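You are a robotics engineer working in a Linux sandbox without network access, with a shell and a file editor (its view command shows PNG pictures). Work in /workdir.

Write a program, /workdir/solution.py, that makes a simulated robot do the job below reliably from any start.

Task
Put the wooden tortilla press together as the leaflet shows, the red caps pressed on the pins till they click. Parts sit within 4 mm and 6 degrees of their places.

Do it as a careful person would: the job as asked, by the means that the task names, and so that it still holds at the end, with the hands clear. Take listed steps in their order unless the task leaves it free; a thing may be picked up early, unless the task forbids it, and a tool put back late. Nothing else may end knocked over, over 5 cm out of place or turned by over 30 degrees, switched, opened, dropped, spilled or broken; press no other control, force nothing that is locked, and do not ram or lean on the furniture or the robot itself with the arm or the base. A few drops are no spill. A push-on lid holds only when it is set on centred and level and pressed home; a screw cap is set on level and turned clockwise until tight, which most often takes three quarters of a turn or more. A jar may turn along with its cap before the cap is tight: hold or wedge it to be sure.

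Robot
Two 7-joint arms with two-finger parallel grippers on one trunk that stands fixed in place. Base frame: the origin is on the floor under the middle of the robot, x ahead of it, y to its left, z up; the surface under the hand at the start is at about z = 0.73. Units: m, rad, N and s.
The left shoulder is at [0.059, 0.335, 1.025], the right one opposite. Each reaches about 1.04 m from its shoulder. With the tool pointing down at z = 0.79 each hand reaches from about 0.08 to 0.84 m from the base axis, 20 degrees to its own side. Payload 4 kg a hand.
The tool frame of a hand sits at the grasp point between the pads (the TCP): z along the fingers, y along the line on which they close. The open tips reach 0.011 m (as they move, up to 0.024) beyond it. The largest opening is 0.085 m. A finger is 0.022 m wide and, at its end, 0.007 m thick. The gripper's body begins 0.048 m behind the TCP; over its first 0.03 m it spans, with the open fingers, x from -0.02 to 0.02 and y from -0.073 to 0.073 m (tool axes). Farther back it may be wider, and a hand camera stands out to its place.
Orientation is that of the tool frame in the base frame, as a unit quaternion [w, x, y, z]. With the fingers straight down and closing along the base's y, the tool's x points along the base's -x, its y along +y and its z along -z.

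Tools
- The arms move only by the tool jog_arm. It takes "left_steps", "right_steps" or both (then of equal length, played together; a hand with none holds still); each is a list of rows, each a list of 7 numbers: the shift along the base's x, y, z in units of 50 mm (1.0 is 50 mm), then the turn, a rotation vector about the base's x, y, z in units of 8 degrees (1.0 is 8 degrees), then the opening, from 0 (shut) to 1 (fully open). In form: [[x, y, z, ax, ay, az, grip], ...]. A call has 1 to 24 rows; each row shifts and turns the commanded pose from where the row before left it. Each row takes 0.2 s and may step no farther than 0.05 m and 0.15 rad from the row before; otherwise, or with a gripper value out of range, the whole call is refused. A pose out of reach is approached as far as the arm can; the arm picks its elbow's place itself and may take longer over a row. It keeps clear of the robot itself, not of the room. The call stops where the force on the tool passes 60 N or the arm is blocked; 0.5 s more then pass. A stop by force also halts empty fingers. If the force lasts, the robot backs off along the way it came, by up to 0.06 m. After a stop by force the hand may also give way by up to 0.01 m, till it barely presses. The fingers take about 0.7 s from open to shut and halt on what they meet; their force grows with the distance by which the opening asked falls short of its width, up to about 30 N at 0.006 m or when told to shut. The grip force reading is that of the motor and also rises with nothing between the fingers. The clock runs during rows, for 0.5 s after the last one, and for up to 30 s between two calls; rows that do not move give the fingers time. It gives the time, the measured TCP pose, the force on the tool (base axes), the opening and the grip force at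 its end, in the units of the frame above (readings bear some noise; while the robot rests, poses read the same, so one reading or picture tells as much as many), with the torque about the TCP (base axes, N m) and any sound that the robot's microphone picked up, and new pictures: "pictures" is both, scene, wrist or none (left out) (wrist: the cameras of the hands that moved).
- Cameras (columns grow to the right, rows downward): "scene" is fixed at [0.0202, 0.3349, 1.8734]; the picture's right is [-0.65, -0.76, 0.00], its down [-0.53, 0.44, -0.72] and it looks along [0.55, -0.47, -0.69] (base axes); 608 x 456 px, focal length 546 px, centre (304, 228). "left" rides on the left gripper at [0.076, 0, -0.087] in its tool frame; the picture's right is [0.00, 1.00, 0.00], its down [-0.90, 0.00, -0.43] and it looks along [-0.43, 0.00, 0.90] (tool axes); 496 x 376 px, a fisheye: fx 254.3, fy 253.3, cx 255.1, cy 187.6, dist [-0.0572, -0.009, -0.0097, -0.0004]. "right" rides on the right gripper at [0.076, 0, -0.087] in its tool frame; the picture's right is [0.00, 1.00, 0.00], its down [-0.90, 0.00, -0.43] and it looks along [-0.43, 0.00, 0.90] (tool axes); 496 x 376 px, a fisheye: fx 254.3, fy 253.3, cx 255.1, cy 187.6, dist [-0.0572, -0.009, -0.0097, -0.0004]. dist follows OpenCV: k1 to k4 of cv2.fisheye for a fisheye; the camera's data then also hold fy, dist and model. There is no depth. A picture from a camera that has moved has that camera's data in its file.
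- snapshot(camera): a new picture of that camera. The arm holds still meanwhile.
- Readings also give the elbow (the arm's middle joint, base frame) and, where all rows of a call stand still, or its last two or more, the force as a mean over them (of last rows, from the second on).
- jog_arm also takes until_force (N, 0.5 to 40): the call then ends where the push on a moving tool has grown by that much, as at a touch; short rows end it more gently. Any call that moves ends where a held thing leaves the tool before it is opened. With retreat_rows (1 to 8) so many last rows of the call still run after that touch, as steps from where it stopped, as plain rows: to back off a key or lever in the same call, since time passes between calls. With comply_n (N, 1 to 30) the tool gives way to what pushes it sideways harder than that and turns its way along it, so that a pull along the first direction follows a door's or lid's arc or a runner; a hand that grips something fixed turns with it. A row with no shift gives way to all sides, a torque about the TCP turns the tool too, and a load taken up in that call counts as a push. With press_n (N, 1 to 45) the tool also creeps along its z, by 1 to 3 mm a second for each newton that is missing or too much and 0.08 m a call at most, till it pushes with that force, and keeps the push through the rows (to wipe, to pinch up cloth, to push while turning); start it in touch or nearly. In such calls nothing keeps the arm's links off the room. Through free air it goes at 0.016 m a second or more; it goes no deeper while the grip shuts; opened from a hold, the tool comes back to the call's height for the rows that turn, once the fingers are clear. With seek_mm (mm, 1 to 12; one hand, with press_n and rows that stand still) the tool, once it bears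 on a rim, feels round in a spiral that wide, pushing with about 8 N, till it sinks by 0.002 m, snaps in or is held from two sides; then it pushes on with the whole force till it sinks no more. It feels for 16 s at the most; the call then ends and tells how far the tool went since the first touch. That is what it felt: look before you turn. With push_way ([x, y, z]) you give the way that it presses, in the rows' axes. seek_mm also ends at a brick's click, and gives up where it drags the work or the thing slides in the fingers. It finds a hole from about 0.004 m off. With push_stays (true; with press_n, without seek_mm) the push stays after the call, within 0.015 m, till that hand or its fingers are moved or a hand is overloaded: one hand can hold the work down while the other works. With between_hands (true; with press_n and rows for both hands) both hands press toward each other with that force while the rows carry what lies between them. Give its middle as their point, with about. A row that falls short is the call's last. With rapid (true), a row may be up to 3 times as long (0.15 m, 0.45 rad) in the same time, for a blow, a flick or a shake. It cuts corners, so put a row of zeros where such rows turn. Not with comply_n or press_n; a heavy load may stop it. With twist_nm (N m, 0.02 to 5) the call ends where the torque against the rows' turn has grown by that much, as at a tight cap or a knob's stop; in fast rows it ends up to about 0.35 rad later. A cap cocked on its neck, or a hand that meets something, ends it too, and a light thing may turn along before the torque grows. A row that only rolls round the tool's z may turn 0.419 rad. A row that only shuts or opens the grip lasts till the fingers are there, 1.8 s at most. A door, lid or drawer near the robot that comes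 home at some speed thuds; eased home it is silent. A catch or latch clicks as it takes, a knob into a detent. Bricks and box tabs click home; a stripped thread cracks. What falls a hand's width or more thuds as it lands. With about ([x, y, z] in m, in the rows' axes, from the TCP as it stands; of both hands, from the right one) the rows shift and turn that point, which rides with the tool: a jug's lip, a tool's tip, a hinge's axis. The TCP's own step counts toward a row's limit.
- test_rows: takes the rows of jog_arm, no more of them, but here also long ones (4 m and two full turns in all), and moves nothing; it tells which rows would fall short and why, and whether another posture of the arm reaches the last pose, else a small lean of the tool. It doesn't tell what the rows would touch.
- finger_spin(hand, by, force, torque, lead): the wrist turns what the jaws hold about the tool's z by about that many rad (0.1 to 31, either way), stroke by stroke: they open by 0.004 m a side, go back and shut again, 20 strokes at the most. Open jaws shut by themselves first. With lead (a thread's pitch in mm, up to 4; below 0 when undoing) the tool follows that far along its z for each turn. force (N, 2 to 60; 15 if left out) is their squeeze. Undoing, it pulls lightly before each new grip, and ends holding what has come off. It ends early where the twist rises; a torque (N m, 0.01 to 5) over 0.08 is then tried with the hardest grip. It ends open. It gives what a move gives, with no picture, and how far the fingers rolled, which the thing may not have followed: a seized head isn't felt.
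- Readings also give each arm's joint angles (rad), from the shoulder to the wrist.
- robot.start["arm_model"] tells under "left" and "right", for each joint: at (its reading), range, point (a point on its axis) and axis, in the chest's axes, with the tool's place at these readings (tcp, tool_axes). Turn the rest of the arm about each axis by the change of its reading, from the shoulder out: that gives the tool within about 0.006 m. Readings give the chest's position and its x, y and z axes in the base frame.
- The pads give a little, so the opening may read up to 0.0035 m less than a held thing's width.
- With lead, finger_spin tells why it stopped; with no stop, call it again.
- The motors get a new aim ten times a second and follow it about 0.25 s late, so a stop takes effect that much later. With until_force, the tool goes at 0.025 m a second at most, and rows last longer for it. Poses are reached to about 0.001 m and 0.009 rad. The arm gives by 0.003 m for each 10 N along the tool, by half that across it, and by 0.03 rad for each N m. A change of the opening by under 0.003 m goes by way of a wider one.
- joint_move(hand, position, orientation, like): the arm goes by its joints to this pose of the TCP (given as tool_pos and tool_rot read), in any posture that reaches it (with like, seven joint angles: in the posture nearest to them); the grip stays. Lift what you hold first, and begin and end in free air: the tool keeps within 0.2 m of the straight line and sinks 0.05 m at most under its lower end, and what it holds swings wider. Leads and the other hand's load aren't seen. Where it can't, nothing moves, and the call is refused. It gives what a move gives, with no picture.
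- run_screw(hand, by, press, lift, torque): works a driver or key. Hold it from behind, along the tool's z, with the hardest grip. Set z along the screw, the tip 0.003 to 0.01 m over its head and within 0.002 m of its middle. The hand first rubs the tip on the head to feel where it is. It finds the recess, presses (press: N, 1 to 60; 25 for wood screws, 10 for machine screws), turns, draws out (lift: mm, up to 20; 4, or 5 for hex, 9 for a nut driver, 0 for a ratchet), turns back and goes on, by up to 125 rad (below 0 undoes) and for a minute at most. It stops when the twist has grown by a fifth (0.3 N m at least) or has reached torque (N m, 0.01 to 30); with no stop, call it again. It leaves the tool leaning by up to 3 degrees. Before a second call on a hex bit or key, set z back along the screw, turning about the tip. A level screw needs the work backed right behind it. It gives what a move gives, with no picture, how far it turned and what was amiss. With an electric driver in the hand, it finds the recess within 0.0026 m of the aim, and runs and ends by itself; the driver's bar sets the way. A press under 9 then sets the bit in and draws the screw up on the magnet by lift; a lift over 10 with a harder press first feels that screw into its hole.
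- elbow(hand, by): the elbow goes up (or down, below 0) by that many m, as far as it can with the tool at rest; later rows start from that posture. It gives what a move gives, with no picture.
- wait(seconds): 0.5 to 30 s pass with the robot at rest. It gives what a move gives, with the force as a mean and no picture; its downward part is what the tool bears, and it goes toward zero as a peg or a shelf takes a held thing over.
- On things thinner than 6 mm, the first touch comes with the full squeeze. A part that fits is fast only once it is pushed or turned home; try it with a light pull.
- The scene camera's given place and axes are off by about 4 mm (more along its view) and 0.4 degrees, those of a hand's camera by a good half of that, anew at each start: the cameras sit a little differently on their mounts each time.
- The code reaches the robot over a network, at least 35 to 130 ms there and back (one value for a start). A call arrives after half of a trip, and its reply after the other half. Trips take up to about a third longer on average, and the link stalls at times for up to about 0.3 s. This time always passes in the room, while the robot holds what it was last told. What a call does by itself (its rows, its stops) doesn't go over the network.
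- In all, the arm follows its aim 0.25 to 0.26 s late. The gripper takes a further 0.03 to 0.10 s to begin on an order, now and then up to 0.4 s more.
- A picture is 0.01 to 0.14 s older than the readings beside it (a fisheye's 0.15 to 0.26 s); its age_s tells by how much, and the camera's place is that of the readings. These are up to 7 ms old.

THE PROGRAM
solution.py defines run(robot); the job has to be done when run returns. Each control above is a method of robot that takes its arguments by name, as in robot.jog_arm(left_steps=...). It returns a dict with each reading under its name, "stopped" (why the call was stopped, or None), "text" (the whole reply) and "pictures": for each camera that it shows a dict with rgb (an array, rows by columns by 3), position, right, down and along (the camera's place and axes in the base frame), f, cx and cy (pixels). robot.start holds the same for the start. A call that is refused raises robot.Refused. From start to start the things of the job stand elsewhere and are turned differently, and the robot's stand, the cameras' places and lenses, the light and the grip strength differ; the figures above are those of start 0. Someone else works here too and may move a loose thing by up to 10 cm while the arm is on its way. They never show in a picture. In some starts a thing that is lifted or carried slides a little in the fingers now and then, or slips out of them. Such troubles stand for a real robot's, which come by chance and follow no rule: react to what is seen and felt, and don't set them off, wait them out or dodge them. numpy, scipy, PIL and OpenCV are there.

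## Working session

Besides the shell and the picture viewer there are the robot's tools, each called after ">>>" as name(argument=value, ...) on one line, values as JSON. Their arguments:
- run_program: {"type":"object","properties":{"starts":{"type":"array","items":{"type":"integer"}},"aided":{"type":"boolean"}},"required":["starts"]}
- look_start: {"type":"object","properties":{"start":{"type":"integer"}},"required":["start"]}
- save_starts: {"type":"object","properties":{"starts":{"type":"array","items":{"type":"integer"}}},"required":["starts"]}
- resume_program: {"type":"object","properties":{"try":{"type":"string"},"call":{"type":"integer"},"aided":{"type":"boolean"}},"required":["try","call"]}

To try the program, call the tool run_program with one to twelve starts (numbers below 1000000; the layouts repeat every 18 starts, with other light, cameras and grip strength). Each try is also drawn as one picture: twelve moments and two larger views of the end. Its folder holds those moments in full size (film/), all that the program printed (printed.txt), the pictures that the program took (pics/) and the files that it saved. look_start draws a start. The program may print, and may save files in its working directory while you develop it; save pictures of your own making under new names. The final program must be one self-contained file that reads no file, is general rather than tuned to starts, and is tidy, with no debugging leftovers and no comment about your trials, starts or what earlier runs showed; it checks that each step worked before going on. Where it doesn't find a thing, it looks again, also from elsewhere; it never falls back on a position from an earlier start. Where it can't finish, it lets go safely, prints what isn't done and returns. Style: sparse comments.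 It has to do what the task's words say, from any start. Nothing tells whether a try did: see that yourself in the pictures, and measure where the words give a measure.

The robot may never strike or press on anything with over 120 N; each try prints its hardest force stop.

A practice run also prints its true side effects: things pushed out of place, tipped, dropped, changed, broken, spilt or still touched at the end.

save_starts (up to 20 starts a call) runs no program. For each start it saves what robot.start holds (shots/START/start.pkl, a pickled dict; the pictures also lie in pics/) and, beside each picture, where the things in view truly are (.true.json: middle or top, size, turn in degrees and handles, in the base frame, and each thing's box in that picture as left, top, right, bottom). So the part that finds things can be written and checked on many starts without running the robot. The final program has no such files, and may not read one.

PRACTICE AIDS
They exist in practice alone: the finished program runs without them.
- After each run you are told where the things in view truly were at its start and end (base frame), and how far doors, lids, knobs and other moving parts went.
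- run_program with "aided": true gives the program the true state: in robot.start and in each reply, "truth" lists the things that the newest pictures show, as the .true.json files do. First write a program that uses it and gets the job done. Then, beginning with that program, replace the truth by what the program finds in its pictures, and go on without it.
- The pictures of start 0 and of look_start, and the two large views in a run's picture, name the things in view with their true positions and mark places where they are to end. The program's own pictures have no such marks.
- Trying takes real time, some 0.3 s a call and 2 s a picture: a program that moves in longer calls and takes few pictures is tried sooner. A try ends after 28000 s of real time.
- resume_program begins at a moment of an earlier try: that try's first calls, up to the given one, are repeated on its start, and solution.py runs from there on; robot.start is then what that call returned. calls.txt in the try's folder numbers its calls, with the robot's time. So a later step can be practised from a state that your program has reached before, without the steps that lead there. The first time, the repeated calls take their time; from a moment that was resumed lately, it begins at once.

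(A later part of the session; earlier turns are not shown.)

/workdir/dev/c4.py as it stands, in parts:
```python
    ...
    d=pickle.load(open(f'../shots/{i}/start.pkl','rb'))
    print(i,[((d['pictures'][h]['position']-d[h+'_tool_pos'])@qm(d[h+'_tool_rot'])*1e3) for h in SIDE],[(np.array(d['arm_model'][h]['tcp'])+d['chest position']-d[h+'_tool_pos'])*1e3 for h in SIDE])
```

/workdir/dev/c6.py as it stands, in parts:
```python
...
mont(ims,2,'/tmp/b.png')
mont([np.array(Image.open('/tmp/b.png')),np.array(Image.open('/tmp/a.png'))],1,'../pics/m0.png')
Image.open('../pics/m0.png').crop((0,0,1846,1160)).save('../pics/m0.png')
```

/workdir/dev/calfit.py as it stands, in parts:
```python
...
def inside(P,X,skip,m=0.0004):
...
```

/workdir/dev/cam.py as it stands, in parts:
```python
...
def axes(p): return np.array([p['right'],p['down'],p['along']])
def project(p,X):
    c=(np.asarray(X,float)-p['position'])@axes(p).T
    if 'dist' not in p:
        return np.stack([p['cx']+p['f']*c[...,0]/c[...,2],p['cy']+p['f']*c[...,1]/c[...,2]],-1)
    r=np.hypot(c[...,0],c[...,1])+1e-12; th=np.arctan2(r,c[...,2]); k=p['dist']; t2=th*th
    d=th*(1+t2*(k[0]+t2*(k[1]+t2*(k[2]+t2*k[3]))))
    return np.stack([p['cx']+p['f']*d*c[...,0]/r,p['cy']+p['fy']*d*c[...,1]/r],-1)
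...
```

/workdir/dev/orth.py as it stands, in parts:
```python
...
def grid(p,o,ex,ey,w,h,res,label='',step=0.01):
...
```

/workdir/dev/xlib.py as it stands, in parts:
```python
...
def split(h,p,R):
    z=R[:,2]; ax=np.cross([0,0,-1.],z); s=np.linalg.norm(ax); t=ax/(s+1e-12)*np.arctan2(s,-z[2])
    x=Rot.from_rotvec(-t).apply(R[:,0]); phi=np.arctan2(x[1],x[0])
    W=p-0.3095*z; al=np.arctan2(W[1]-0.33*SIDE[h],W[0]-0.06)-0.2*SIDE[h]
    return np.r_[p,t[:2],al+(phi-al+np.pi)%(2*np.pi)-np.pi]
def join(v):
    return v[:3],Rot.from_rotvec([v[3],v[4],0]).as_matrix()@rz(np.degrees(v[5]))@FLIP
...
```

View /workdir/pics/m0.png

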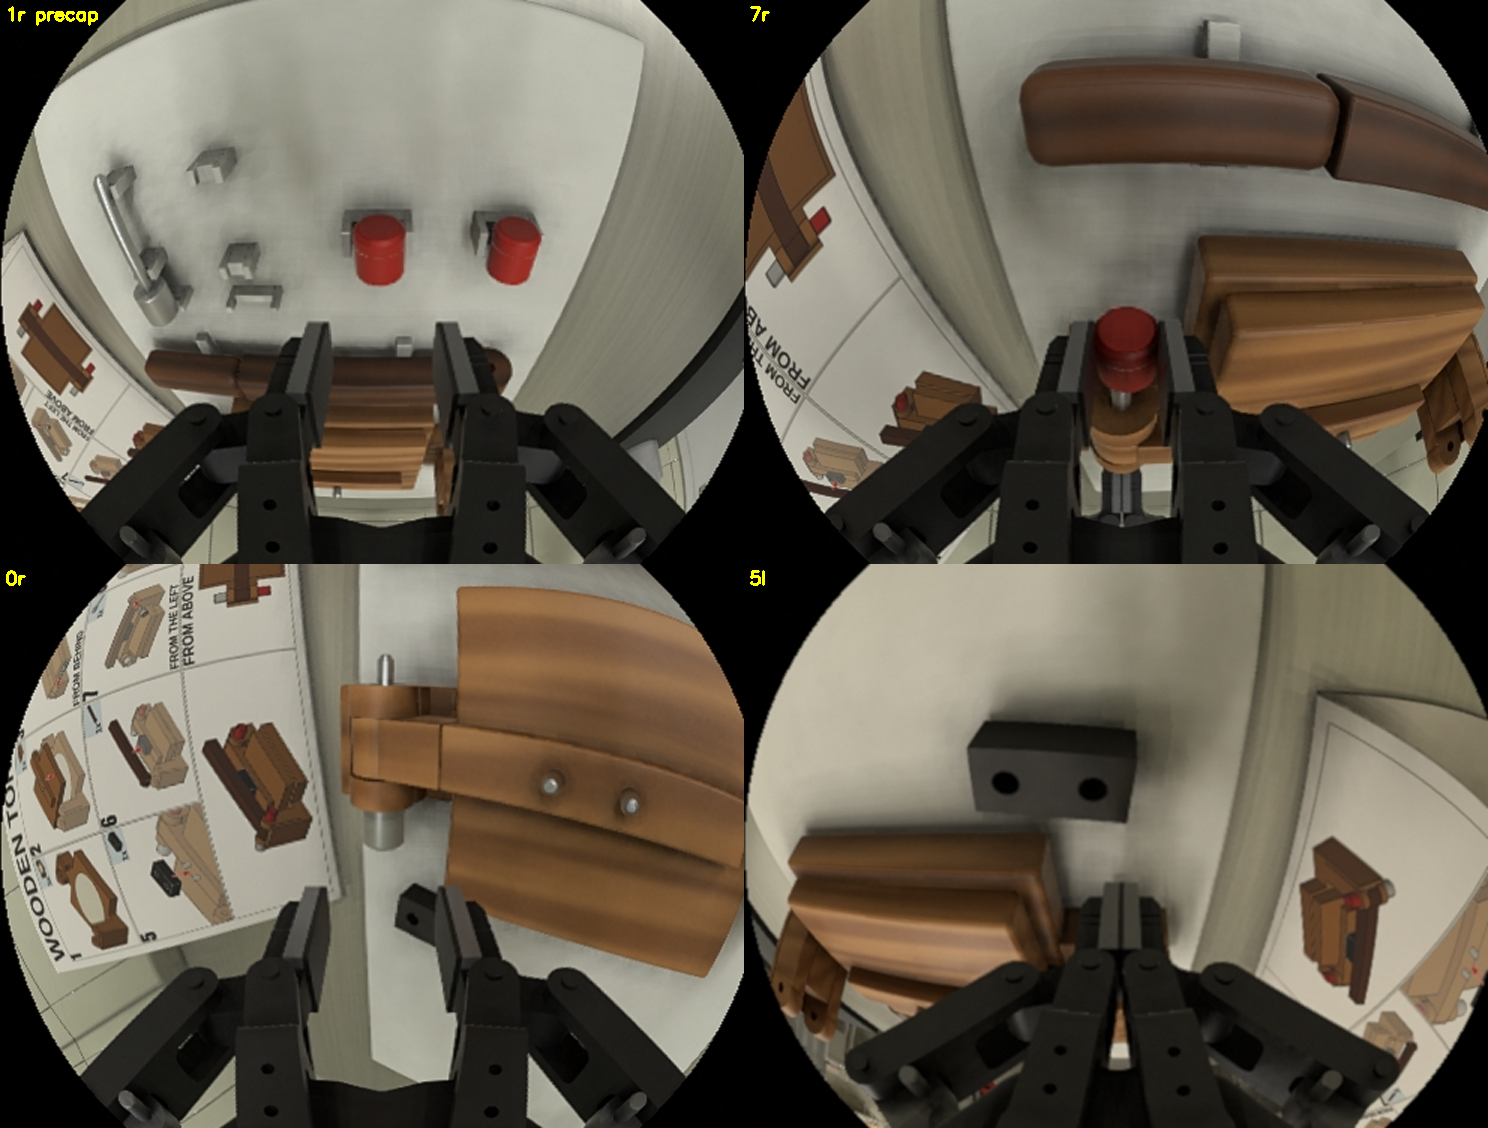

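```bash
mkdir -p /workdir/src; cd /workdir/src; cat > a_geo.py <<'EOF'
"""Assembles the tortilla press. Lengths are in mm, poses are 4x4 matrices in the robot's base frame."""
import itertools
from functools import lru_cache

import cv2
import numpy as np
from numpy.linalg import inv, norm
from scipy.spatial.transform import Rotation

X, Y, Z = np.eye(3)
SIDE = {'left': 1, 'right': -1}
OTHER = {'left': 'right', 'right': 'left'}
rng = np.random.default_rng(0)


class Trouble(Exception):
    pass


# ---------------------------------------------------------------- geometry

def frame(p=(0, 0, 0), R=np.eye(3)):
    T = np.eye(4)
    T[:3, :3], T[:3, 3] = R, p
    return T


def shift(*p):
    return frame(p if len(p) == 3 else p[0])


def turn(axis, degrees):
    return frame(R=Rotation.from_rotvec(np.radians(degrees) * axis).as_matrix())


def apply(T, P):
    return P @ np.swapaxes(T[..., :3, :3], -1, -2) + (T[..., None, :3, 3] if T.ndim > 2 else T[:3, 3])


def unit(v):
    return v / (norm(v, axis=-1, keepdims=True) + 1e-12)


def twist(v):
    """Pose from a shift and a rotation vector in degrees; also for stacks."""
    T = np.tile(np.eye(4), v.shape[:-1] + (1, 1))
    T[..., :3, :3], T[..., :3, 3] = Rotation.from_rotvec(np.radians(v[..., 3:])).as_matrix(), v[..., :3]
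    return T


def untwist(T):
    return np.r_[T[:3, 3], np.degrees(Rotation.from_matrix(T[:3, :3]).as_rotvec())]


def angle(a, b):
    return np.degrees(np.arccos(np.clip(unit(a) @ unit(b), -1, 1)))


class Shape:
    """A union of boxes and rods (round about their own x), each given as (frame, half sizes, is a rod)."""

    def __init__(self, solids):
        self.solids = list(solids)
        self.frames, self.half, self.round = (np.array(a) for a in zip(*self.solids))

    def at(self, T):
        return Shape(zip(T @ self.frames, self.half, self.round))

    def __add__(self, other):
        return Shape(self.solids + other.solids)

    def local(self, P):
        R = self.frames[:, :3, :3]
        flat = P @ R.transpose(1, 0, 2).reshape(3, -1)
        return flat.reshape(len(P), len(R), 3) - np.einsum('bi,bij->bj', self.frames[:, :3, 3], R)

    def distances(self, P):
        L = self.local(P)
        q = np.abs(L) - self.half
        q[:, self.round, 1] = norm(L[:, self.round, 1:], axis=2) - self.half[self.round, 1]
        q[:, self.round, 2] = -1e3
        return norm(np.maximum(q, 0), axis=2) + np.minimum(q.max(2), 0)

    def hides(self, P, eye):
        start = self.local(P)
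        way = unit(self.local(eye[None]) - start) + 1e-9
        half = np.maximum(self.half - 0.25, 0)
        a, b = (-half - start) / way, (half - start) / way
        near, far = np.minimum(a, b).max(2), np.maximum(a, b).min(2)
        s, w = start[..., 1:], way[..., 1:]
        ww, sw = (w * w).sum(2), (s * w).sum(2)
        root = np.sqrt(np.maximum(sw * sw - ww * ((s * s).sum(2) - half[:, 1] ** 2), 0))
        near = np.where(self.round, np.maximum(near, (-sw - root) / ww), near)
        far = np.where(self.round, np.minimum(far, (-sw + root) / ww), far)
        return ((far > np.maximum(near, 0.8)) & (near < norm(P - eye, axis=1)[:, None])).any(1)

    def skins(self, step):
        out = []
        for T, half, is_rod in self.solids:
            xs, ys, zs = (np.linspace(-h, h, int(2 * h / step) + 2) for h in half)
            if is_rod:
                a = np.linspace(0, 2 * np.pi, 4 * int(1.6 * half[1] / step + 3), endpoint=False)
                P = np.array([(x, half[1] * np.cos(b), half[1] * np.sin(b)) for x in xs for b in a])
            else:
                P = np.array(list(itertools.product(xs, ys, zs)))
                P = P[(np.abs(P) > half - 1e-6).any(1)]
            out.append(apply(T, P))
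        return out


def box(x0, x1, y0, y1, z0, z1):
    lo, hi = np.array([x0, y0, z0]), np.array([x1, y1, z1])
    return shift((lo + hi) / 2), np.abs(hi - lo) / 2, False


def rod(a, b, radius):
    a, b = np.array(a, float), np.array(b, float)
    x = unit(b - a)
    y = unit(np.cross(np.eye(3)[np.argmin(np.abs(x))], x))
    return frame((a + b) / 2, np.c_[x, y, np.cross(x, y)]), np.array([norm(b - a) / 2, radius, radius]), True


def ring(centre, axis, radius):
    return rod(centre, centre + 0.01 * axis, radius)


class Model:
    """What a part looks like: its solids, the rings drawn on them (holes), its colour and its middle."""

    def __init__(self, colour, middle, solids, rings=()):
        self.colour, self.middle, self.shape = colour, np.array(middle, float), Shape(solids)
        self.skin = np.concatenate(self.shape.skins(9))
        self.step = np.clip(norm(np.ptp(self.skin, axis=0)) / 60, 1.5, 4)
        rows = []
        for i, (T, half, is_rod) in enumerate(solids + list(rings)):
            P, along = self.rims(half) if is_rod else self.ridges(half)
            P = apply(T, P)
            keep = self.bare(P, i) if i < len(solids) else np.ones(len(P), bool)
            rows.append(np.c_[P, along @ T[:3, :3].T][keep])
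        self.creases = np.concatenate(rows)
        P = rng.uniform(self.skin.min(0), self.skin.max(0), (20000, 3))
        P = P[self.shape.distances(P).min(1) < -1]
        chosen, gap = [], norm(P - self.middle, axis=1)
        for _ in range(60):
            chosen.append(P[gap.argmax()])
            gap = np.minimum(gap, norm(P - chosen[-1], axis=1))
        self.filling = np.array(chosen)

    def bare(self, P, i):
        return (np.delete(self.shape.distances(P), i, 1) > 0.4).all(1)

    def spread(self, half):
        n = int((2 * half - 3) / self.step)
        return (np.arange(n) - (n - 1) / 2) * self.step

    def ridges(self, half):
        rows = [(np.roll((t, u * half[k - 2], v * half[k - 1]), k), np.eye(3)[k])
                for k in range(3) for u in (-1, 1) for v in (-1, 1) for t in self.spread(half[k])]
        return (np.array(a) for a in zip(*rows))

    def rims(self, half):
        a = np.linspace(0, 2 * np.pi, int(6.3 * half[1] / self.step) + 4, endpoint=False)
        ends = (-half[0], half[0]) if half[0] > 0.1 else (0,)
        rows = [((x, half[1] * np.cos(b), half[1] * np.sin(b)), (0, -np.sin(b), np.cos(b))) for x in ends for b in a]
        return (np.array(a) for a in zip(*rows))

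    def edges(self, T, eye):
        """Points and directions, in the part's frame, of the edges that show from the eye."""
        eye, rows = apply(inv(T), eye), [self.creases]
        for i, (F, half, is_rod) in enumerate(self.shape.solids):
            e = (eye - F[:3, 3]) @ F[:3, :3]
            if is_rod and norm(e[1:]) > half[1]:
                for a in np.arctan2(e[2], e[1]) + np.array([-1, 1]) * np.arccos(half[1] / norm(e[1:])):
                    P = apply(F, np.outer(self.spread(half[0]), X) + half[1] * (np.cos(a) * Y + np.sin(a) * Z))
                    rows.append(np.c_[P, np.tile(F[:3, 0], (len(P), 1))][self.bare(P, i)])
        rows = np.concatenate(rows)
        return rows[~self.shape.hides(rows[:, :3], eye)]


# Base: x toward the low fork, y toward the pins' heads. Lid and lever lie along their x; pin and cap
# have their origin at the head's inner face and at the mouth, with x toward the tip and the closed end.
LOW, TALL = np.array([115, 0, 45.3]), np.array([-115, 0, 94.3])


def fork(hinge, back):
    x, _, z = hinge
    solids = [box(np.sign(x) * 132.9, np.sign(x) * 139.4, -29.7, 29.7, 26.9, back),
              box(np.sign(x) * 84.5, np.sign(x) * 139.4, -29.7, 29.7, 4.3, 26.9)]
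    for s in (-1, 1):
        solids += [rod((x, s * 14.8, z), (x, s * 30, z), 16.4), box(x - 16.1, x + 16.1, s * 14.8, s * 30, 26.9, z - 9)]
    return solids


MODELS = {
    'base': Model('wood', (0, 0, 30),
                  [box(-84.5, 84.5, -84.5, 84.5, 4.3, 26.9), box(-131.1, -98.9, -14.8, 14.8, 26.9, 77.9)]
                  + fork(LOW, 48.7) + fork(TALL, 98),
                  [ring(28.1 * Z, Z, 70)] + [ring(h + s * Y, Y, 4.5) for h in (LOW, TALL) for s in (-30, 30)]),
    'lid': Model('wood', (20, 0, 17),
                 [box(-77.5, 77.5, -77.5, 77.5, 0, 18.5), box(-59.5, 77.5, -13.7, 13.7, 18.5, 33.1),
                  box(77.5, 108.6, -13.7, 13.7, 2.8, 33.1), rod((114.7, -13.7, 17.1), (114.7, 13.7, 17.1), 16.5),
                  rod((0, 0, 33.1), (0, 0, 43), 4), rod((30, 0, 33.1), (30, 0, 43), 4)],
                 [ring(np.array([114.7, s, 17.1]), Y, 4.5) for s in (-13.7, 13.7)]),
    'lever': Model('dark', (115, 0, 0),
                   [rod((0, -13.8, 0), (0, 13.8, 0), 16.4), box(10, 164.2, -13.8, 13.8, -10.8, 10.8),
                    box(164.2, 249, -13.4, 13.4, -7.6, 7.6)],
                   [ring(s * Y, Y, 4.5) for s in (-13.8, 13.8)]),
    'saddle': Model('black', (0, 0, 0), [box(-27.8, 27.8, -13.7, 13.7, -9.9, 9.9)],
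                    [ring(np.array([x, 0, z]), Z, 4.6) for x in (-15, 15) for z in (-9.9, 9.9)]),
    'pin': Model('steel', (15, 0, 0), [rod(-23.7 * X, -0.3 * X, 10.8), rod(-0.3 * X, 73 * X, 3.9)]),
    'cap': Model('red', (12, 0, 0), [rod(0.3 * X, 23.7 * X, 10.8)], [ring(0.3 * X, X, 4.2)]),
}
CAMERA = frame((75.7, 0, -87), np.array([[0, -0.9019, -0.432], [1, 0, 0], [0, -0.432, 0.9019]]))
TIP = 24


@lru_cache(None)
def gripper(width):
    """The fingers (first six solids) and their links at an opening in whole mm, in the tool frame."""
    y, ahead = width / 2, np.sqrt(57.1 ** 2 - (width / 2 - 4.9) ** 2) - 43.5
    knuckle = np.arctan2(43.5 + ahead, y - 4.9) - 0.97
    elbow = np.array([30.6 + 31.7 * np.cos(knuckle), -83.5 + 31.7 * np.sin(knuckle)])
    solids = []
    for s in (-1, 1):
        solids += [box(-11, 11, s * y, s * (y + 7), ahead - 26.5, ahead + 11),
                   box(-7.5, 7.5, s * (y + 7), s * (y + 15), ahead - 30, ahead - 4),
                   box(-13, 13, s * (y + 3), s * (y + 28), ahead - 44, ahead - 28)]
    for s in (-1, 1):
        for a, b, depth in ((elbow, (y + 25.7, ahead - 40), 14), ((12.7, -77), (y + 7.8, ahead - 34), 20),
                            ((30.6, -83.5), elbow, 14)):
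            a, b = np.r_[0, s * a[0], a[1]], np.r_[0, s * b[0], b[1]]
            z = unit(b - a)
            solids.append((frame((a + b) / 2, np.c_[X, np.cross(z, X), z]),
                           np.array([depth, 7.5, norm(b - a) / 2 + 6]), False))
    return Shape(solids + [box(-30, 30, -40, 40, -100, -63)])


EOF
cd /workdir/dev; cat > lib.py <<'EOF'
import sys,glob,pickle,json,numpy as np,cv2,time
def source(upto='z'):
    return ''.join(open(f).read() for f in sorted(glob.glob('/workdir/src/?_*.py')) if f.split('/')[-1][0]<=upto)
def load(g,upto='z'):
    open('/tmp/cat.py','w').write(source(upto)); exec(compile(source(upto),'/tmp/cat.py','exec'),g)
def mont(ims,cols,path='/workdir/pics/m0.png'):
    h=max(i.shape[0] for i in ims); w=max(i.shape[1] for i in ims); rows=-(-len(ims)//cols); M=np.zeros((rows*h,cols*w,3),np.uint8)
    for k,i in enumerate(ims):
        if i.ndim==2: i=np.dstack([i]*3)
        M[k//cols*h:k//cols*h+i.shape[0],k%cols*w:k%cols*w+i.shape[1]]=i
    cv2.imwrite(path,M[...,::-1])
def rzm(a):
    a=np.radians(a); return np.array([[np.cos(a),-np.sin(a),0],[np.sin(a),np.cos(a),0],[0,0,1]])
def tpose(t,by=0):
    n=t['name'].split()[-1]; T=np.eye(4); a=by-90 if n in('pin','cap') else t['yaw']+90; T[:3,:3]=rzm(a)
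    T[:3,3]=np.array(t['centre'])*1e3-T[:3,:3]@{'base':(0,0,55),'lid':(27,0,23),'saddle':(0,0,0),'lever':(116.5,0,0),'pin':(26,0,0),'cap':(12,0,0)}[n]; return n,T
KINDS=('base','lid','saddle','lever','pin','cap')
def shot(s):
    st=pickle.load(open(f'/workdir/shots/{s}/start.pkl','rb')); L=[]
    for c in('scene','left','right'):
        for t in json.load(open(f'/workdir/shots/{s}/pics/000_{c}.true.json'))['things']:
            if not any(t['centre']==u['centre'] for u in L): L.append(t)
    by=([t['yaw']+90 for t in L if 'board' in t['name']]+[0])[0]
    return st,[tpose(t,by) for t in L if t['name'].split()[-1] in KINDS]
EOF
cat > t1.py <<'EOF'
from lib import *
load(globals(),'a')
import cam
S={}
ims=[]
for s in range(18):
    st,T=shot(s)
    for h in SIDE:
        p=dict(st['pictures'][h]); p['position']=p['position']*1e3; f=cv2.GaussianBlur(p['rgb'].astype(np.float32),(0,0),.7)+2
        lum=f.mean(2); sat=np.ptp(f,axis=2)/lum; grey=(sat<.25)&(lum>60); white=np.median(f[grey&(lum>np.percentile(lum[grey],70))],0)
        g=np.log(f/white); F=np.dstack([g.mean(2),g[...,0]-g[...,1],g[...,1]-g[...,2]])
        if s%3==0: print(s,h,white.round())
        tool=frame(p['position'],cam.axes(p).T)@inv(CAMERA); G=gripper(85).at(tool)
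        for n,P in T:
            m=MODELS[n]; Q=rng.uniform(m.skin.min(0),m.skin.max(0),(3000,3)); Q=apply(P,Q[m.shape.distances(Q).min(1)<-3.5])
            W=G
            for n2,P2 in T:
                if P2 is not P: W=W+MODELS[n2].shape.at(P2)
            Q=Q[~W.hides(Q,p['position'])]; uv=cam.project(p,Q).round().astype(int); ok=(np.hypot(uv[:,0]-255,uv[:,1]-187)<220)&(uv[:,1]>0)&(uv[:,1]<300)
            S.setdefault(n,[]).append(F[uv[ok,1],uv[ok,0]])
for n,v in S.items():
    v=np.concatenate(v)
    if n=='base': v=v[v[:,1]>.2]
    print(n,len(v),*[np.percentile(v[:,k],[3,15,50,85,97]).round(2) for k in range(3)])
import matplotlib; matplotlib.use('agg'); import matplotlib.pyplot as plt
fig,ax=plt.subplots(1,3,figsize=(15,5))
for n,v in S.items():
    v=np.concatenate(v); v=v[rng.integers(len(v),size=1500)]
    for a,(i,j) in zip(ax,((1,2),(1,0),(2,0))): a.plot(v[:,i],v[:,j],'.',ms=2,label=n); a.grid(True)
ax[0].legend(markerscale=6); plt.tight_layout(); plt.savefig('../pics/m0.png',dpi=90)
EOF
python t1.py
```

```text
0 left [206. 202. 182.]
0 right [206. 214. 195.]
3 left [254. 245. 229.]
3 right [239. 239. 225.]
6 left [236. 244. 233.]
6 right [239. 245. 241.]
9 left [217. 212. 184.]
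9 right [204. 198. 176.]
12 left [225. 216. 194.]
12 right [220. 219. 203.]
15 left [222. 217. 192.]
15 right [240. 232. 208.]
base 5438 [-1.64 -1.23 -0.91 -0.66 -0.55] [0.23 0.29 0.33 0.38 0.44] [0.24 0.31 0.39 0.47 0.57]
lid 15027 [-1.37 -1.03 -0.84 -0.7  -0.6 ] [0.26 0.32 0.34 0.37 0.41] [0.28 0.39 0.43 0.48 0.56]
saddle 43333 [-2.3  -1.84 -1.54 -1.38 -1.19] [-0.    0.02  0.04  0.07  0.18] [0.01 0.03 0.06 0.11 0.23]
lever 28270 [-1.72 -1.43 -1.15 -0.98 -0.86] [0.17 0.24 0.29 0.34 0.38] [0.07 0.12 0.18 0.25 0.3 ]
pin 12676 [-0.65 -0.53 -0.35 -0.11  0.01] [-0.02 -0.01 -0.01  0.01  0.04] [-0.05 -0.03 -0.    0.03  0.06]
cap 54387 [-1.84 -1.28 -0.93 -0.75 -0.61] [0.48 0.79 0.9  1.02 1.14] [0.01 0.03 0.07 0.13 0.2 ]Traceback (most recent call last):
  File "/workdir/dev/t1.py", line 25, in <module>
    import matplotlib; matplotlib.use('agg'); import matplotlib.pyplot as plt
    ^^^^^^^^^^^^^^^^^
ModuleNotFoundError: No module named 'matplotlib'
```

View /workdir/pics/m0.png

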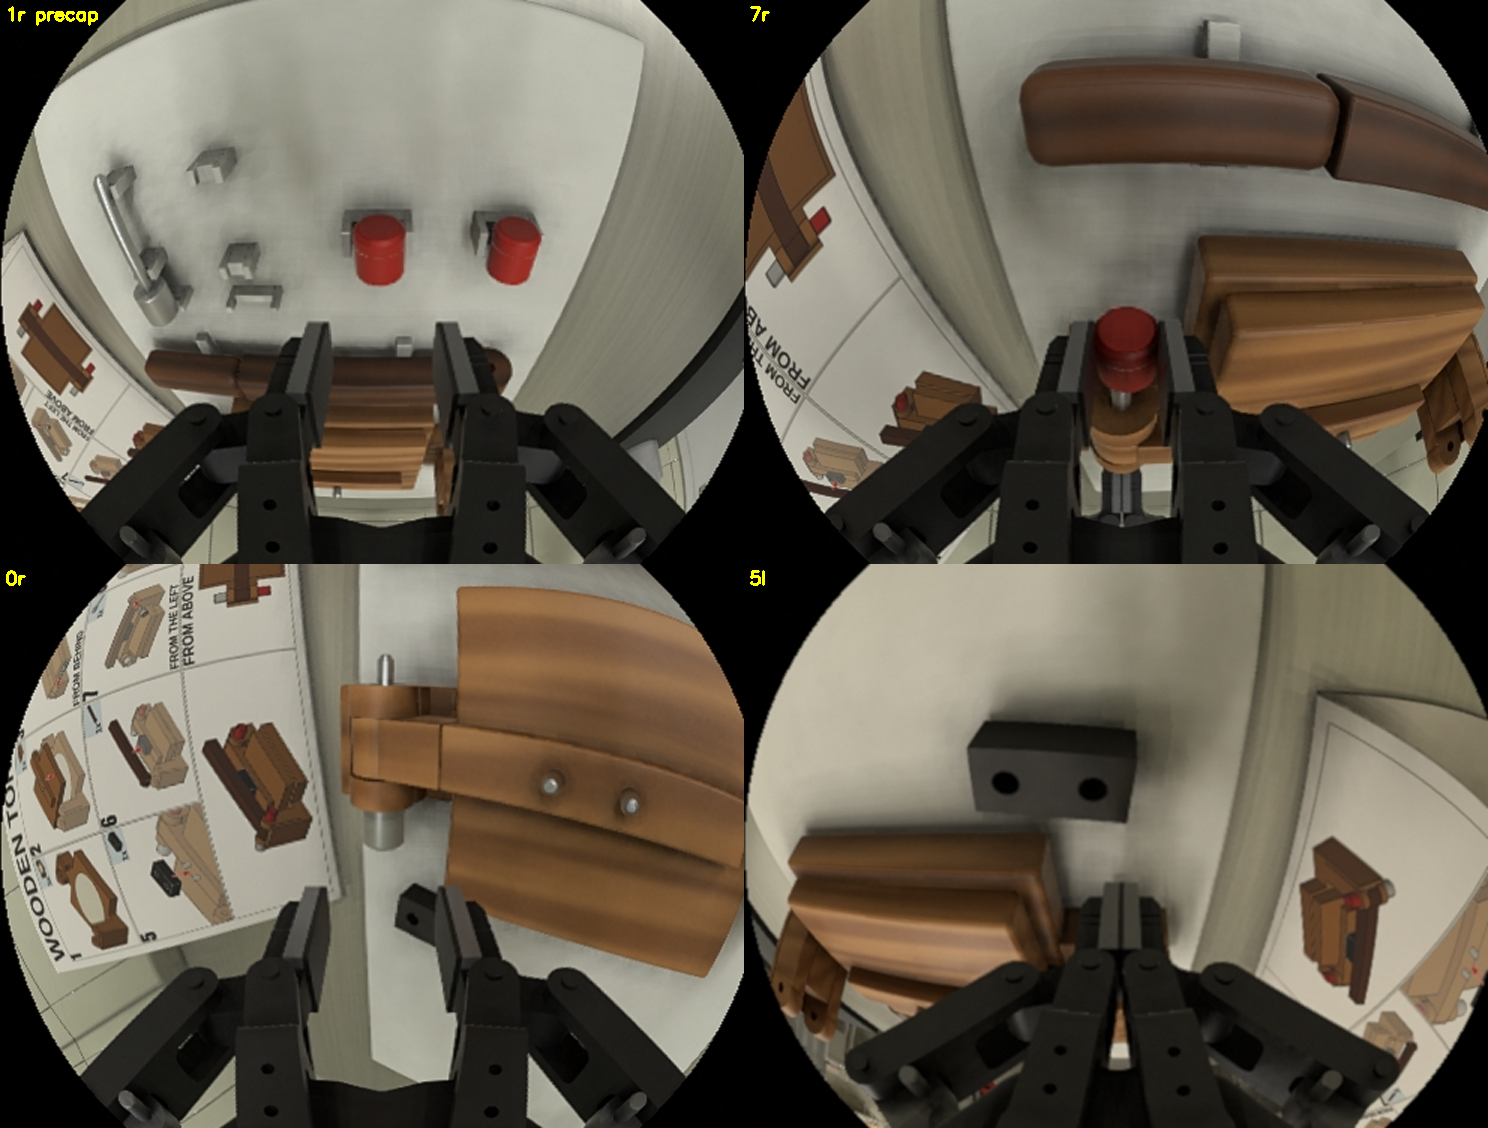

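```bash
cd /workdir/src; cat > b_see.py <<'EOF'
# ---------------------------------------------------------------- seeing

def ramp(v, zero, one):
    return np.clip((v - zero) / (one - zero), 0, 1)


class View:
    """A hand camera's picture with its colour and edge maps. mounts[hand] is the camera in the tool frame."""

    def __init__(self, picture, hand, tool, mounts, fingers):
        self.lens, self.hand, self.tool, self.mounts, self.fingers = picture, hand, tool, mounts, fingers
        rgb = cv2.GaussianBlur(picture['rgb'].astype(np.float32), (0, 0), 0.6) + 2
        light = rgb.mean(2)
        grey = (np.ptp(rgb, axis=2) < 0.25 * light) & (light > 60)
        grey[0, 0] = True
        rgb /= np.median(rgb[grey & (light >= np.percentile(light[grey], 70))], 0)
        r, g, b = rgb.transpose(2, 0, 1)
        self.features = 200 * np.dstack([rgb.mean(2), 1.5 * (r - g), g - b])
        self.colours = self.classify(np.log(rgb.mean(2)), np.log(r / g), np.log(g / b))
        rows, cols = np.indices(light.shape)
        self.inside = np.hypot(cols - picture['cx'], rows - picture['cy']) < 0.93 * picture['f']
        self.inside[:4] = self.inside[-4:] = self.inside[:, :4] = self.inside[:, -4:] = False
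        self.open = self.inside & ~self.outline(fingers, 3)
        self.edge_gaps = self.chamfer()

    @staticmethod
    def classify(light, red, yellow):
        brown = ramp(red, 0.10, 0.18) * ramp(red, 0.65, 0.52)
        pale = ramp(yellow - 0.85 * red, -0.06, 0.03)
        grey = ramp(red, 0.18, 0.10)
        level = np.clip(255 + 100 * (light - 0.3), 0, 255).astype(np.uint8)
        relief = cv2.GaussianBlur(np.abs(level - cv2.medianBlur(level, 41).astype(np.float32)), (0, 0), 1)
        return {'wood': brown * pale, 'dark': brown * (1 - pale) * ramp(light, -0.6, -0.8),
                'black': grey * ramp(light, -0.85, -1.1), 'red': ramp(red, 0.5, 0.65),
                'steel': grey * ramp(light, -1.2, -0.9) * ramp(relief, 3, 12)}

    def chamfer(self):
        """Distance to the nearest edge, for eight directions of the edge's normal."""
        gx, gy = (cv2.Sobel(self.features, cv2.CV_32F, *d) for d in ((1, 0), (0, 1)))
        xx, yy, xy = (gx * gx).sum(2), (gy * gy).sum(2), (gx * gy).sum(2)
        way, size = 0.5 * np.arctan2(2 * xy, xx - yy), np.sqrt(xx + yy)
        edge = cv2.Canny((size * np.cos(way)).astype(np.int16), (size * np.sin(way)).astype(np.int16),
                         20, 36, L2gradient=True) > 0
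        return np.stack([cv2.distanceTransform(
            (~(edge & (np.cos(2 * (way - k * np.pi / 8)) > 0.72))).astype(np.uint8), cv2.DIST_L2, 3) for k in range(8)])

    @property
    def pose(self):
        return self.tool @ self.mounts[self.hand]

    @property
    def eye(self):
        return self.pose[:3, 3]

    def bend(self, theta):
        return theta * np.polyval(np.r_[self.lens['dist'][::-1], 1], theta * theta)

    def project(self, P):
        T, c = self.pose, self.lens
        Q = (P - T[:3, 3]) @ T[:3, :3]
        r = np.hypot(Q[..., 0], Q[..., 1]) + 1e-9
        scale = self.bend(np.minimum(np.arctan2(r, Q[..., 2]), 1.3)) / r
        return Q[..., :2] * scale[..., None] * (c['f'], c['fy']) + (c['cx'], c['cy'])

    def rays(self, uv):
        c = self.lens
        q = (uv - (c['cx'], c['cy'])) / (c['f'], c['fy'])
        table = np.linspace(0, 1.3, 200)
        theta = np.interp(norm(q, axis=1), self.bend(table), table)
        return np.c_[unit(q) * np.sin(theta)[:, None], np.cos(theta)] @ self.pose[:3, :3].T

    def pixels(self, uv):
        rows, cols = self.inside.shape
        return (np.clip(uv[..., 1] + 0.5, 0, rows - 1).astype(int), np.clip(uv[..., 0] + 0.5, 0, cols - 1).astype(int))

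    def outline(self, shape, grow):
        mask = np.zeros(self.inside.shape, np.uint8)
        for P in shape.skins(20):
            P = P[unit(P - self.eye) @ self.pose[:3, 2] > 0.25]
            if len(P):
                cv2.fillConvexPoly(mask, cv2.convexHull(self.project(P).round().astype(np.int32)), 1)
        return cv2.dilate(mask, np.ones((2 * grow + 1,) * 2, np.uint8)) > 0

    def evidence(self, colour, known):
        """For each pixel, how much it speaks for (+) or against (-) a further thing of that colour."""
        mine = self.colours[colour]
        cover = np.max([m for c, m in self.colours.items() if c != 'steel'], 0)
        gain = np.ones_like(mine)
        for model, T in known:
            if model.colour == colour or {model.colour, colour} == {'wood', 'dark'}:
                gain[self.outline(model.shape.at(T), 2)] = 0.25 if model.colour == colour else 0.7
        return (mine * gain - (1 - mine) * (1 - 0.7 * cover)) * self.open

    def visible(self, model, T, others):
        """Edge points of a part at T that this view shows, in the part's frame, with their image normals."""
        rows = model.edges(T, self.eye)
        P, along = apply(T, rows[:, :3]), rows[:, 3:] @ T[:3, :3].T
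        uv = self.project(P)
        d = self.project(P + 0.5 * along) - uv
        normal = unit(d)[:, ::-1] * (-1, 1)
        keep = self.inside[self.pixels(uv)] & (norm(d, axis=1) * norm(P - self.eye, axis=1) > 45)
        screen = self.fingers + others if others else self.fingers
        side = unit(np.cross(along, P - self.eye))
        for offset in (-1.2, 1.2):
            if keep.any():
                keep[keep] = ~screen.hides((P + offset * side + 2 * unit(self.eye - P))[keep], self.eye)
        return rows[keep, :3], normal[keep]

    def nearest_edges(self, uv, normal, reach):
        """Offset along each normal to the likeliest edge, and that edge's strength."""
        t = np.arange(-reach - 1, reach + 1.01, 0.5)
        q = (uv[:, None] + t[:, None] * normal[:, None]).astype(np.float32)
        v = cv2.remap(self.features, q[..., 0], q[..., 1], cv2.INTER_CUBIC)
        g, t = norm(v[:, 2:] - v[:, :-2], axis=2), t[1:-1]
        peak = (g[:, 1:-1] >= g[:, 2:]) & (g[:, 1:-1] > g[:, :-2])
        k = np.argmax(peak * np.sqrt(g[:, 1:-1]) * np.exp(-0.5 * (t[1:-1] / reach) ** 2), 1) + 1
        i = np.arange(len(k))
        a, b, c = g[i, k - 1], g[i, k], g[i, k + 1]
        return t[k] + np.clip(0.25 * (a - c) / (a - 2 * b + c - 1e-6), -0.5, 0.5), b * peak[i, k - 1]

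    def constraints(self, model, T, others, reach):
        """Edge points in the world, their misfits in px, the misfits' gradients and weights."""
        P, normal = self.visible(model, T, others)
        if not len(P):
            return P, np.zeros(0), P, np.zeros(0)
        P = apply(T, P)
        uv = self.project(P)
        offset, strength = self.nearest_edges(uv, normal, reach)
        slope = np.stack([((self.project(P + 0.1 * e) - uv) * normal).sum(1) * 10 for e in np.eye(3)], 1)
        return P, offset, slope, ramp(strength, 2.5, 14)


def jacobian(P, slope, F):
    """Change of the misfits with a twist in the axes of F and about its origin."""
    return np.c_[slope @ F[:3, :3], np.radians(np.cross(P - F[:3, 3], slope) @ F[:3, :3])]


def robust_step(J, offset, weight, reach, sigma, drift):
    step = np.zeros(J.shape[1])
    for _ in range(6):
        w = weight / (1 + ((offset - J @ step) / max(0.4, reach / 4)) ** 2)
        step = np.linalg.solve(J.T * w @ J + np.diag(sigma ** -2.0), J.T @ (w * offset) - drift / sigma ** 2)
    return step


class Fit:
    """A part's pose refined on the edges in some views. sigma says how far it may stray, in the given axes."""

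    def __init__(self, model, T, views, others, sigma, axes=None, wide=True):
        self.model, self.views, self.others, self.sigma = model, views, others, np.array(sigma, float)
        self.F = frame(apply(T, model.middle)) if axes is None else axes
        self.first, self.drift = T, np.zeros(6)
        if wide:
            self.sweep()
        for reach in (3, 2, 1.5):
            P, offset, slope, weight = map(np.concatenate, zip(
                *(v.constraints(model, self.pose, others, reach) for v in views)))
            self.drift += robust_step(jacobian(P, slope, self.F), offset, weight, reach, self.sigma, self.drift)
        self.rate()

    @property
    def pose(self):
        return self.moved(self.drift)

    def moved(self, v):
        return self.F @ twist(v) @ inv(self.F) @ self.first

    def sweep(self):
        """Random search that needs no point-to-edge pairing, so that grain and glints do not mislead it."""
        seen = []
        for v in self.views:
            P, normal = v.visible(self.model, self.first, self.others)
            pick = rng.permutation(len(P))[:140]
            seen.append((v, P[pick], np.round(np.arctan2(*normal[pick].T[::-1]) * 8 / np.pi).astype(int) % 8))
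        spread, best = np.diag(self.sigma ** 2), np.zeros((1, 6))
        for blur in (4, 3, 2, 1.5, 1.2):
            tries = np.r_[best, best[rng.integers(len(best), size=250)] + rng.multivariate_normal(np.zeros(6), spread, 250)]
            poses = self.moved(tries)
            score = -0.3 * ((tries / self.sigma) ** 2).sum(1)
            for v, P, bins in seen:
                gaps = v.edge_gaps[(bins, *v.pixels(v.project(apply(poses, P))))]
                score += np.exp(-0.5 * (gaps / blur) ** 2).sum(1)
            best = tries[np.argsort(-score)[:12]]
            spread = 0.5 * np.cov(best.T) + 0.1 * spread
        self.drift = best[0].copy()

    def rate(self):
        """count: edge points in view; edges: the share of them that the pictures confirm; colour: the same."""
        T, hits, shades = self.pose, [], []
        for v in self.views:
            _, offset, _, weight = v.constraints(self.model, T, self.others, 1.5)
            hits.append(weight ** 0.5 * ramp(np.abs(offset), 1.3, 0.7))
            P = apply(T, self.model.filling)
            at = v.pixels(v.project(P))
            free = v.open[at] & ~(self.others.hides(P, v.eye) if self.others else False)
            shades.append(v.colours[self.model.colour][at][free])
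        self.each = [h.sum() / (len(h) + 2) for h in hits]
        hits, shades = np.concatenate(hits), np.concatenate(shades)
        self.count, self.edges, self.colour = len(hits), hits.sum() / (len(hits) + 5), (shades.sum() + 1) / (len(shades) + 2)


# The ways a part can lie: its tilt, and the height of its origin over what it lies on.
LYING = {'base': [(np.eye(4), 0)], 'lid': [(np.eye(4), 0)], 'lever': [(np.eye(4), 20), (turn(Y, 1.5), 16)],
         'saddle': [(np.eye(4), 10)] * 3 + [(turn(X, 90), 14), (turn(Y, 90), 28)],
         'pin': [(np.eye(4), 20), (turn(Y, 5.5), 10)],
         'cap': [(np.eye(4), 20), (np.eye(4), 11), (turn(Y, 90), 24), (turn(Y, -90), 0)]}


def distinct(model, poses, count, gap):
    marks = apply(poses, model.middle + np.outer((-1, 1), X) * np.ptp(model.skin[:, 0]) / 2)
    kept, alive = [], np.ones(len(poses), bool)
    while alive.any() and len(kept) < count:
        kept.append(alive.argmax())
        alive &= norm(marks - marks[kept[-1]], axis=2).max(1) > gap
    return poses[kept]


def guesses(kind, views, known, floor, within, rise, probes):
    """Poses at which a part would cover pixels of its colour in all views, the best first."""
    model, (points, signs) = MODELS[kind], probes
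    maps = [v.evidence(model.colour, known) for v in views]
    size = np.ptp(model.skin[:, 0])
    seeds = []
    for v, m in zip(views, maps):
        spots = np.argwhere(m > 0.2)
        if not len(spots):
            continue
        n = 60000 // len(views)
        way = v.rays(spots[rng.integers(len(spots), size=n), ::-1].astype(float))
        mode = rng.integers(len(LYING[kind]), size=n)
        tilts, heights = (np.array(a)[mode] for a in zip(*LYING[kind]))
        raised = rng.uniform(size=n) * (rng.uniform(size=n) < 0.6) * (rise > 0)
        spin, lean = np.zeros((2, n, 6))
        spin[:, 5], lean[:, 3:5] = rng.uniform(0, 360, n), rng.normal(0, 12, (n, 2)) * (raised > 0)[:, None]
        T = twist(lean) @ twist(spin) @ tilts
        anchor = np.einsum('nij,nj->ni', T[:, :3, :3], model.filling[rng.integers(len(model.filling), size=n)])
        far = (floor + heights + raised * rise + anchor[:, 2] - v.eye[2]) / np.minimum(way[:, 2], -0.05)
        T[:, :3, 3] = v.eye + way * far[:, None] - anchor
        seeds.append(T[within(apply(T, model.middle[None])[:, 0])][:20000 // len(views)])
    if not sum(map(len, seeds)):
        return []

    def score(poses, blur):
        P = apply(poses, points)
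        return sum((cv2.GaussianBlur(m, (0, 0), blur)[v.pixels(v.project(P))] * signs).mean(1) for v, m in zip(views, maps))

    poses = np.concatenate(seeds)
    poses = distinct(model, poses[np.argsort(-score(poses, 2))][:3000], 24, size / 4)
    step = np.r_[[size / 30 + 2] * 2, 4, 1.5, 1.5, 5] * ((1, 1, 1.5, 3, 3, 1) if rise else 1)
    for k in range(7):
        centres = twist(np.c_[apply(poses, model.middle[None])[:, 0], np.zeros((len(poses), 3))])[:, None]
        moves = rng.normal(size=(len(poses), 50, 6)) * step * 0.75 ** k
        moves[:, 0] = 0
        tries = centres @ twist(moves.reshape(-1, 6)).reshape(len(poses), 50, 4, 4) @ inv(centres) @ poses[:, None]
        scores = score(tries.reshape(-1, 4, 4), 1.5).reshape(len(poses), 50)
        poses, scores = tries[np.arange(len(poses)), scores.argmax(1)], scores.max(1)
    return distinct(model, poses[np.argsort(-scores)], 14 if kind == 'pin' or rise else 6, size / 8)


def calibrate(views, T, others, mounts, nominal):
    """Refines the base's pose together with how both cameras sit on their hands."""
    model, hands = MODELS['base'], list(mounts)
    sigma = np.r_[[30] * 3, [10] * 3, ([2, 2, 3] + [0.3] * 3) * 2]
    for reach in (7, 5, 3, 2, 1.5, 1.5):
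        F, rows = frame(apply(T, model.middle)), []
        for v in views:
            P, offset, slope, weight = v.constraints(model, T, others, reach)
            J = np.zeros((len(P), 18))
            k = 6 + 6 * hands.index(v.hand)
            J[:, :6], J[:, k:k + 6] = jacobian(P, slope, F), -jacobian(P, slope, v.pose)
            rows.append((J, offset, weight))
        drift = np.r_[np.zeros(6), np.concatenate([untwist(inv(nominal[h]) @ mounts[h]) for h in hands])]
        step = robust_step(*map(np.concatenate, zip(*rows)), reach, sigma, drift)
        T = F @ twist(step[:6]) @ inv(F) @ T
        for h, v in zip(hands, step[6:].reshape(2, 6)):
            mounts[h] = mounts[h] @ twist(v)
    return T


EOF
cd /workdir/dev; cat >> lib.py <<'EOF'
def draw(g,v,items,sc=2,others=None,im=None):
    if im is None: im=cv2.resize(v.lens['rgb'],None,fx=sc,fy=sc,interpolation=cv2.INTER_CUBIC)
    for k,T,*c in items:
        P,n=v.visible(g['MODELS'][k],T,others); uv=v.project(g['apply'](T,P))
        for u in uv: cv2.circle(im,(int((u[0]+.5)*sc),int((u[1]+.5)*sc)),0,c[0] if c else (0,255,0),2 if sc>=2 else 1)
    return im
def oldview(g,p,mounts,tp=None,width=None):
    A=np.array([p['right'],p['down'],p['along']]).T; tool=g['frame'](np.array(p['tp'] if tp is None else tp)*1e3,A@g['CAMERA'][:3,:3].T)
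    return g['View'](p,p['hand'],tool,mounts,g['gripper'](round((p['width'] if width is None else width)*1e3)).at(tool))
def err(g,k,T,T0):
    m=g['MODELS'][k].middle; d=g['apply'](T,m)-g['apply'](T0,m); a=g['angle'](T[:3,0],T0[:3,0])
    if k=='saddle': a=min(a,180-a)
    return d,a
EOF
cat > t2.py <<'EOF'
from lib import *
load(globals(),'b'); g=globals()
def probes(kind):
    P=MODELS[kind].filling
    if kind!='base': return P,np.ones(len(P))
    P=P[norm(P[:,:2],axis=1)>80]; a=np.arange(12)*np.pi/6; D=np.c_[45*np.cos(a),45*np.sin(a),np.full(12,28)]
    return np.r_[P,D],np.r_[np.ones(len(P)),-np.ones(12)]
if __name__=='__main__':
  ims=[]
  for s in map(int,sys.argv[1:]):
    st,TT=shot(s); mounts={h:CAMERA.copy() for h in SIDE}; t0=time.time()
    V=[oldview(g,dict(st['pictures'][h],hand=h),mounts,st[h+'_tool_pos'],.085) for h in SIDE]
    known=[]; out=[]; found=[]
    for kind in('base','lid','lever','saddle','cap','cap','pin','pin'):
        G=guesses(kind,V,known,742,lambda P:(P[:,0]<850)&(P[:,0]>330)&(P[:,1]>-400)&(P[:,1]<620),0,probes(kind))
        others=sum((m.shape.at(T) for m,T in known[1:]),known[0][0].shape.at(known[0][1])) if known else None
        F=[Fit(MODELS[kind],T,V,others,(3,3,3,1.5,1.5,3)) for T in G]
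        if not F: out.append(kind+' none'); continue
        f=max(F,key=lambda f:f.edges+f.colour); d,a=min((err(g,kind,f.pose,T) for n,T in TT if n==kind),key=lambda e:norm(e[0]))
        out.append(f'{kind} {norm(d):.0f}/{a:.0f} #{F.index(f)} e{f.edges:.2f} c{f.colour:.2f}'.replace('0.','.')); known.append((MODELS[kind],f.pose)); found.append((kind,f.pose))
    print(s,' | '.join(out),f'{time.time()-t0:.0f}s')
    ims+=[draw(g,v,found,1.5) for v in V]
  mont(ims[:4],2)
EOF
python t2.py 0 1 2 3 4 5 6 7 8 9 10 11 12 13 14 15 16 17
```

```text
0 base 4/0 #0 e.86 c.61 | lid 4/0 #0 e.85 c.97 | lever 4/0 #0 e.83 c.76 | saddle 4/2 #3 e.80 c.95 | cap 3/179 #4 e.91 c.75 | cap 3/168 #3 e.72 c.71 | pin 10/7 #4 e.68 c.94 | pin 14/2 #5 e.69 c.90 14s
1 base 5/1 #0 e.87 c.99 | lid 6/1 #0 e.91 c.95 | lever 7/0 #0 e.75 c.72 | saddle 6/2 #5 e.81 c.94 | cap 6/178 #4 e.92 c.82 | cap 7/1 #4 e.84 c.84 | pin 7/9 #4 e.70 c.97 | pin 1/2 #9 e.76 c.93 19s
2 base 8/1 #0 e.80 c.99 | lid 16/1 #0 e.74 c.95 | lever 9/0 #0 e.73 c.81 | saddle 705/20 #1 e.06 c.99 | cap 11/176 #4 e.93 c.82 | cap 12/173 #4 e.89 c.76 | pin 16/5 #0 e.57 c.99 | pin 163/7 #11 e.53 c.96 20s
3 base 3/1 #0 e.82 c.68 | lid 3/3 #2 e.72 c.92 | lever 1/5 #0 e.82 c.68 | saddle 8/3 #0 e.55 c.89 | cap 5/176 #4 e.89 c.82 | cap 4/175 #4 e.93 c.81 | pin 2/2 #12 e.75 c.89 | pin 156/77 #2 e.33 c.93 16s
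4 base 5/1 #0 e.78 c.99 | lid 6/1 #1 e.85 c.96 | lever 5/4 #1 e.79 c.72 | saddle 653/72 #2 e.16 c.99 | cap 10/2 #2 e.86 c.78 | cap 10/7 #3 e.77 c.71 | pin 13/9 #4 e.72 c.98 | pin 7/2 #8 e.76 c.96 18s
5 base 2/1 #0 e.80 c.58 | lid 3/0 #1 e.85 c.95 | lever 2/4 #0 e.84 c.74 | saddle 11/7 #2 e.52 c.88 | cap 2/176 #4 e.92 c.83 | cap 2/178 #3 e.91 c.83 | pin 1/4 #3 e.80 c.90 | pin 5/15 #2 e.79 c.88 19s
6 base 5/0 #0 e.69 c.49 | lid 22/1 #0 e.75 c.97 | lever 3/1 #0 e.80 c.82 | saddle 7/0 #5 e.70 c.95 | cap 2/0 #2 e.91 c.81 | cap 2/4 #2 e.89 c.78 | pin 25/10 #4 e.76 c.86 | pin 83/9 #0 e.29 c.98 16s
7 base 2/0 #0 e.65 c.99 | lid 6/0 #0 e.67 c.90 | lever 4/177 #0 e.49 c.80 | saddle 2/4 #4 e.48 c.92 | cap 6/177 #5 e.84 c.71 | cap 9/90 #1 e.70 c.59 | pin 594/170 #4 e.36 c.99 | pin 339/5 #7 e.42 c.92 16s
8 base 3/1 #0 e.82 c.99 | lid 8/2 #0 e.68 c.97 | lever 2/1 #1 e.92 c.48 | saddle 4/3 #5 e.75 c.87 | cap 7/177 #5 e.94 c.81 | cap 6/163 #5 e.78 c.77 | pin 5/2 #2 e.79 c.87 | pin 628/105 #2 e.44 c.98 15s
9 base 4/0 #0 e.70 c.99 | lid 4/2 #0 e.78 c.92 | lever 4/0 #0 e.78 c.53 | saddle 5/2 #2 e.67 c.86 | cap 3/3 #0 e.78 c.87 | cap 3/6 #2 e.76 c.80 | pin 33/83 #4 e.51 c.94 | pin 347/23 #3 e.39 c.98 15s
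10 base 3/0 #0 e.79 c.99 | lid 4/1 #0 e.79 c.96 | lever 3/1 #0 e.74 c.42 | saddle 708/46 #3 e.15 c.97 | cap 2/178 #2 e.89 c.76 | cap 3/178 #2 e.83 c.73 | pin 10/4 #2 e.63 c.95 | pin 5/7 #7 e.63 c.93 16s
11 base 3/1 #0 e.73 c.65 | lid 7/1 #0 e.81 c.97 | lever 2/1 #0 e.70 c.73 | saddle 700/68 #5 e.16 c.98 | cap 3/177 #3 e.86 c.78 | cap 3/168 #4 e.70 c.73 | pin 297/1 #12 e.40 c.97 | pin 12/15 #9 e.62 c.98 16s
12 base 6/0 #0 e.69 c.97 | lid 3/3 #1 e.60 c.93 | lever 3/0 #0 e.74 c.78 | saddle 8/88 #5 e.54 c.88 | cap 1/1 #4 e.88 c.88 | cap 1/2 #3 e.92 c.88 | pin 1/4 #12 e.74 c.98 | pin 3/0 #13 e.82 c.97 15s
13 base 6/179 #1 e.62 c.65 | lid 7/0 #0 e.87 c.98 | lever 5/0 #0 e.72 c.67 | saddle 11/1 #1 e.57 c.88 | cap 5/177 #5 e.96 c.82 | cap 4/171 #2 e.91 c.73 | pin 14/5 #10 e.70 c.95 | pin 599/11 #12 e.37 c.96 15s
14 base 1/1 #1 e.87 c.82 | lid 2/0 #0 e.84 c.98 | lever 3/1 #0 e.90 c.79 | saddle 700/30 #3 e.19 c.93 | cap 2/2 #5 e.93 c.89 | cap 2/1 #2 e.90 c.80 | pin 14/10 #1 e.66 c.90 | pin 3/2 #9 e.83 c.89 16s
15 base 5/0 #0 e.81 c.67 | lid 5/0 #0 e.87 c.98 | lever 5/1 #0 e.77 c.62 | saddle 10/1 #1 e.68 c.93 | cap 7/179 #5 e.92 c.88 | cap 8/177 #5 e.93 c.85 | pin 13/1 #5 e.68 c.96 | pin 13/13 #1 e.73 c.90 17s
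16 base 4/0 #0 e.77 c.64 | lid 4/1 #0 e.88 c.97 | lever 5/2 #0 e.76 c.82 | saddle 3/2 #3 e.55 c.96 | cap 4/177 #4 e.83 c.76 | cap 3/176 #3 e.86 c.77 | pin 20/16 #9 e.60 c.93 | pin 15/6 #13 e.62 c.93 16s
17 base 6/0 #0 e.65 c.99 | lid 19/4 #0 e.55 c.99 | lever 5/0 #0 e.72 c.83 | saddle 3/2 #0 e.44 c.83 | cap 6/0 #4 e.79 c.83 | cap 7/177 #3 e.81 c.81 | pin 7/6 #0 e.78 c.99 | pin 3/3 #0 e.71 c.97 14s/tmp/cat.py:432: DeprecationWarning: Bitwise inversion '~' on bool is deprecated and will be removed in Python 3.16. This returns the bitwise inversion of the underlying int object and is usually not what you expect from negating a bool. Use the 'not' operator for boolean negation or ~int(x) if you really want the bitwise inversion of the underlying int.
  free = v.open[at] & ~(self.others.hides(P, v.eye) if self.others else False)
```

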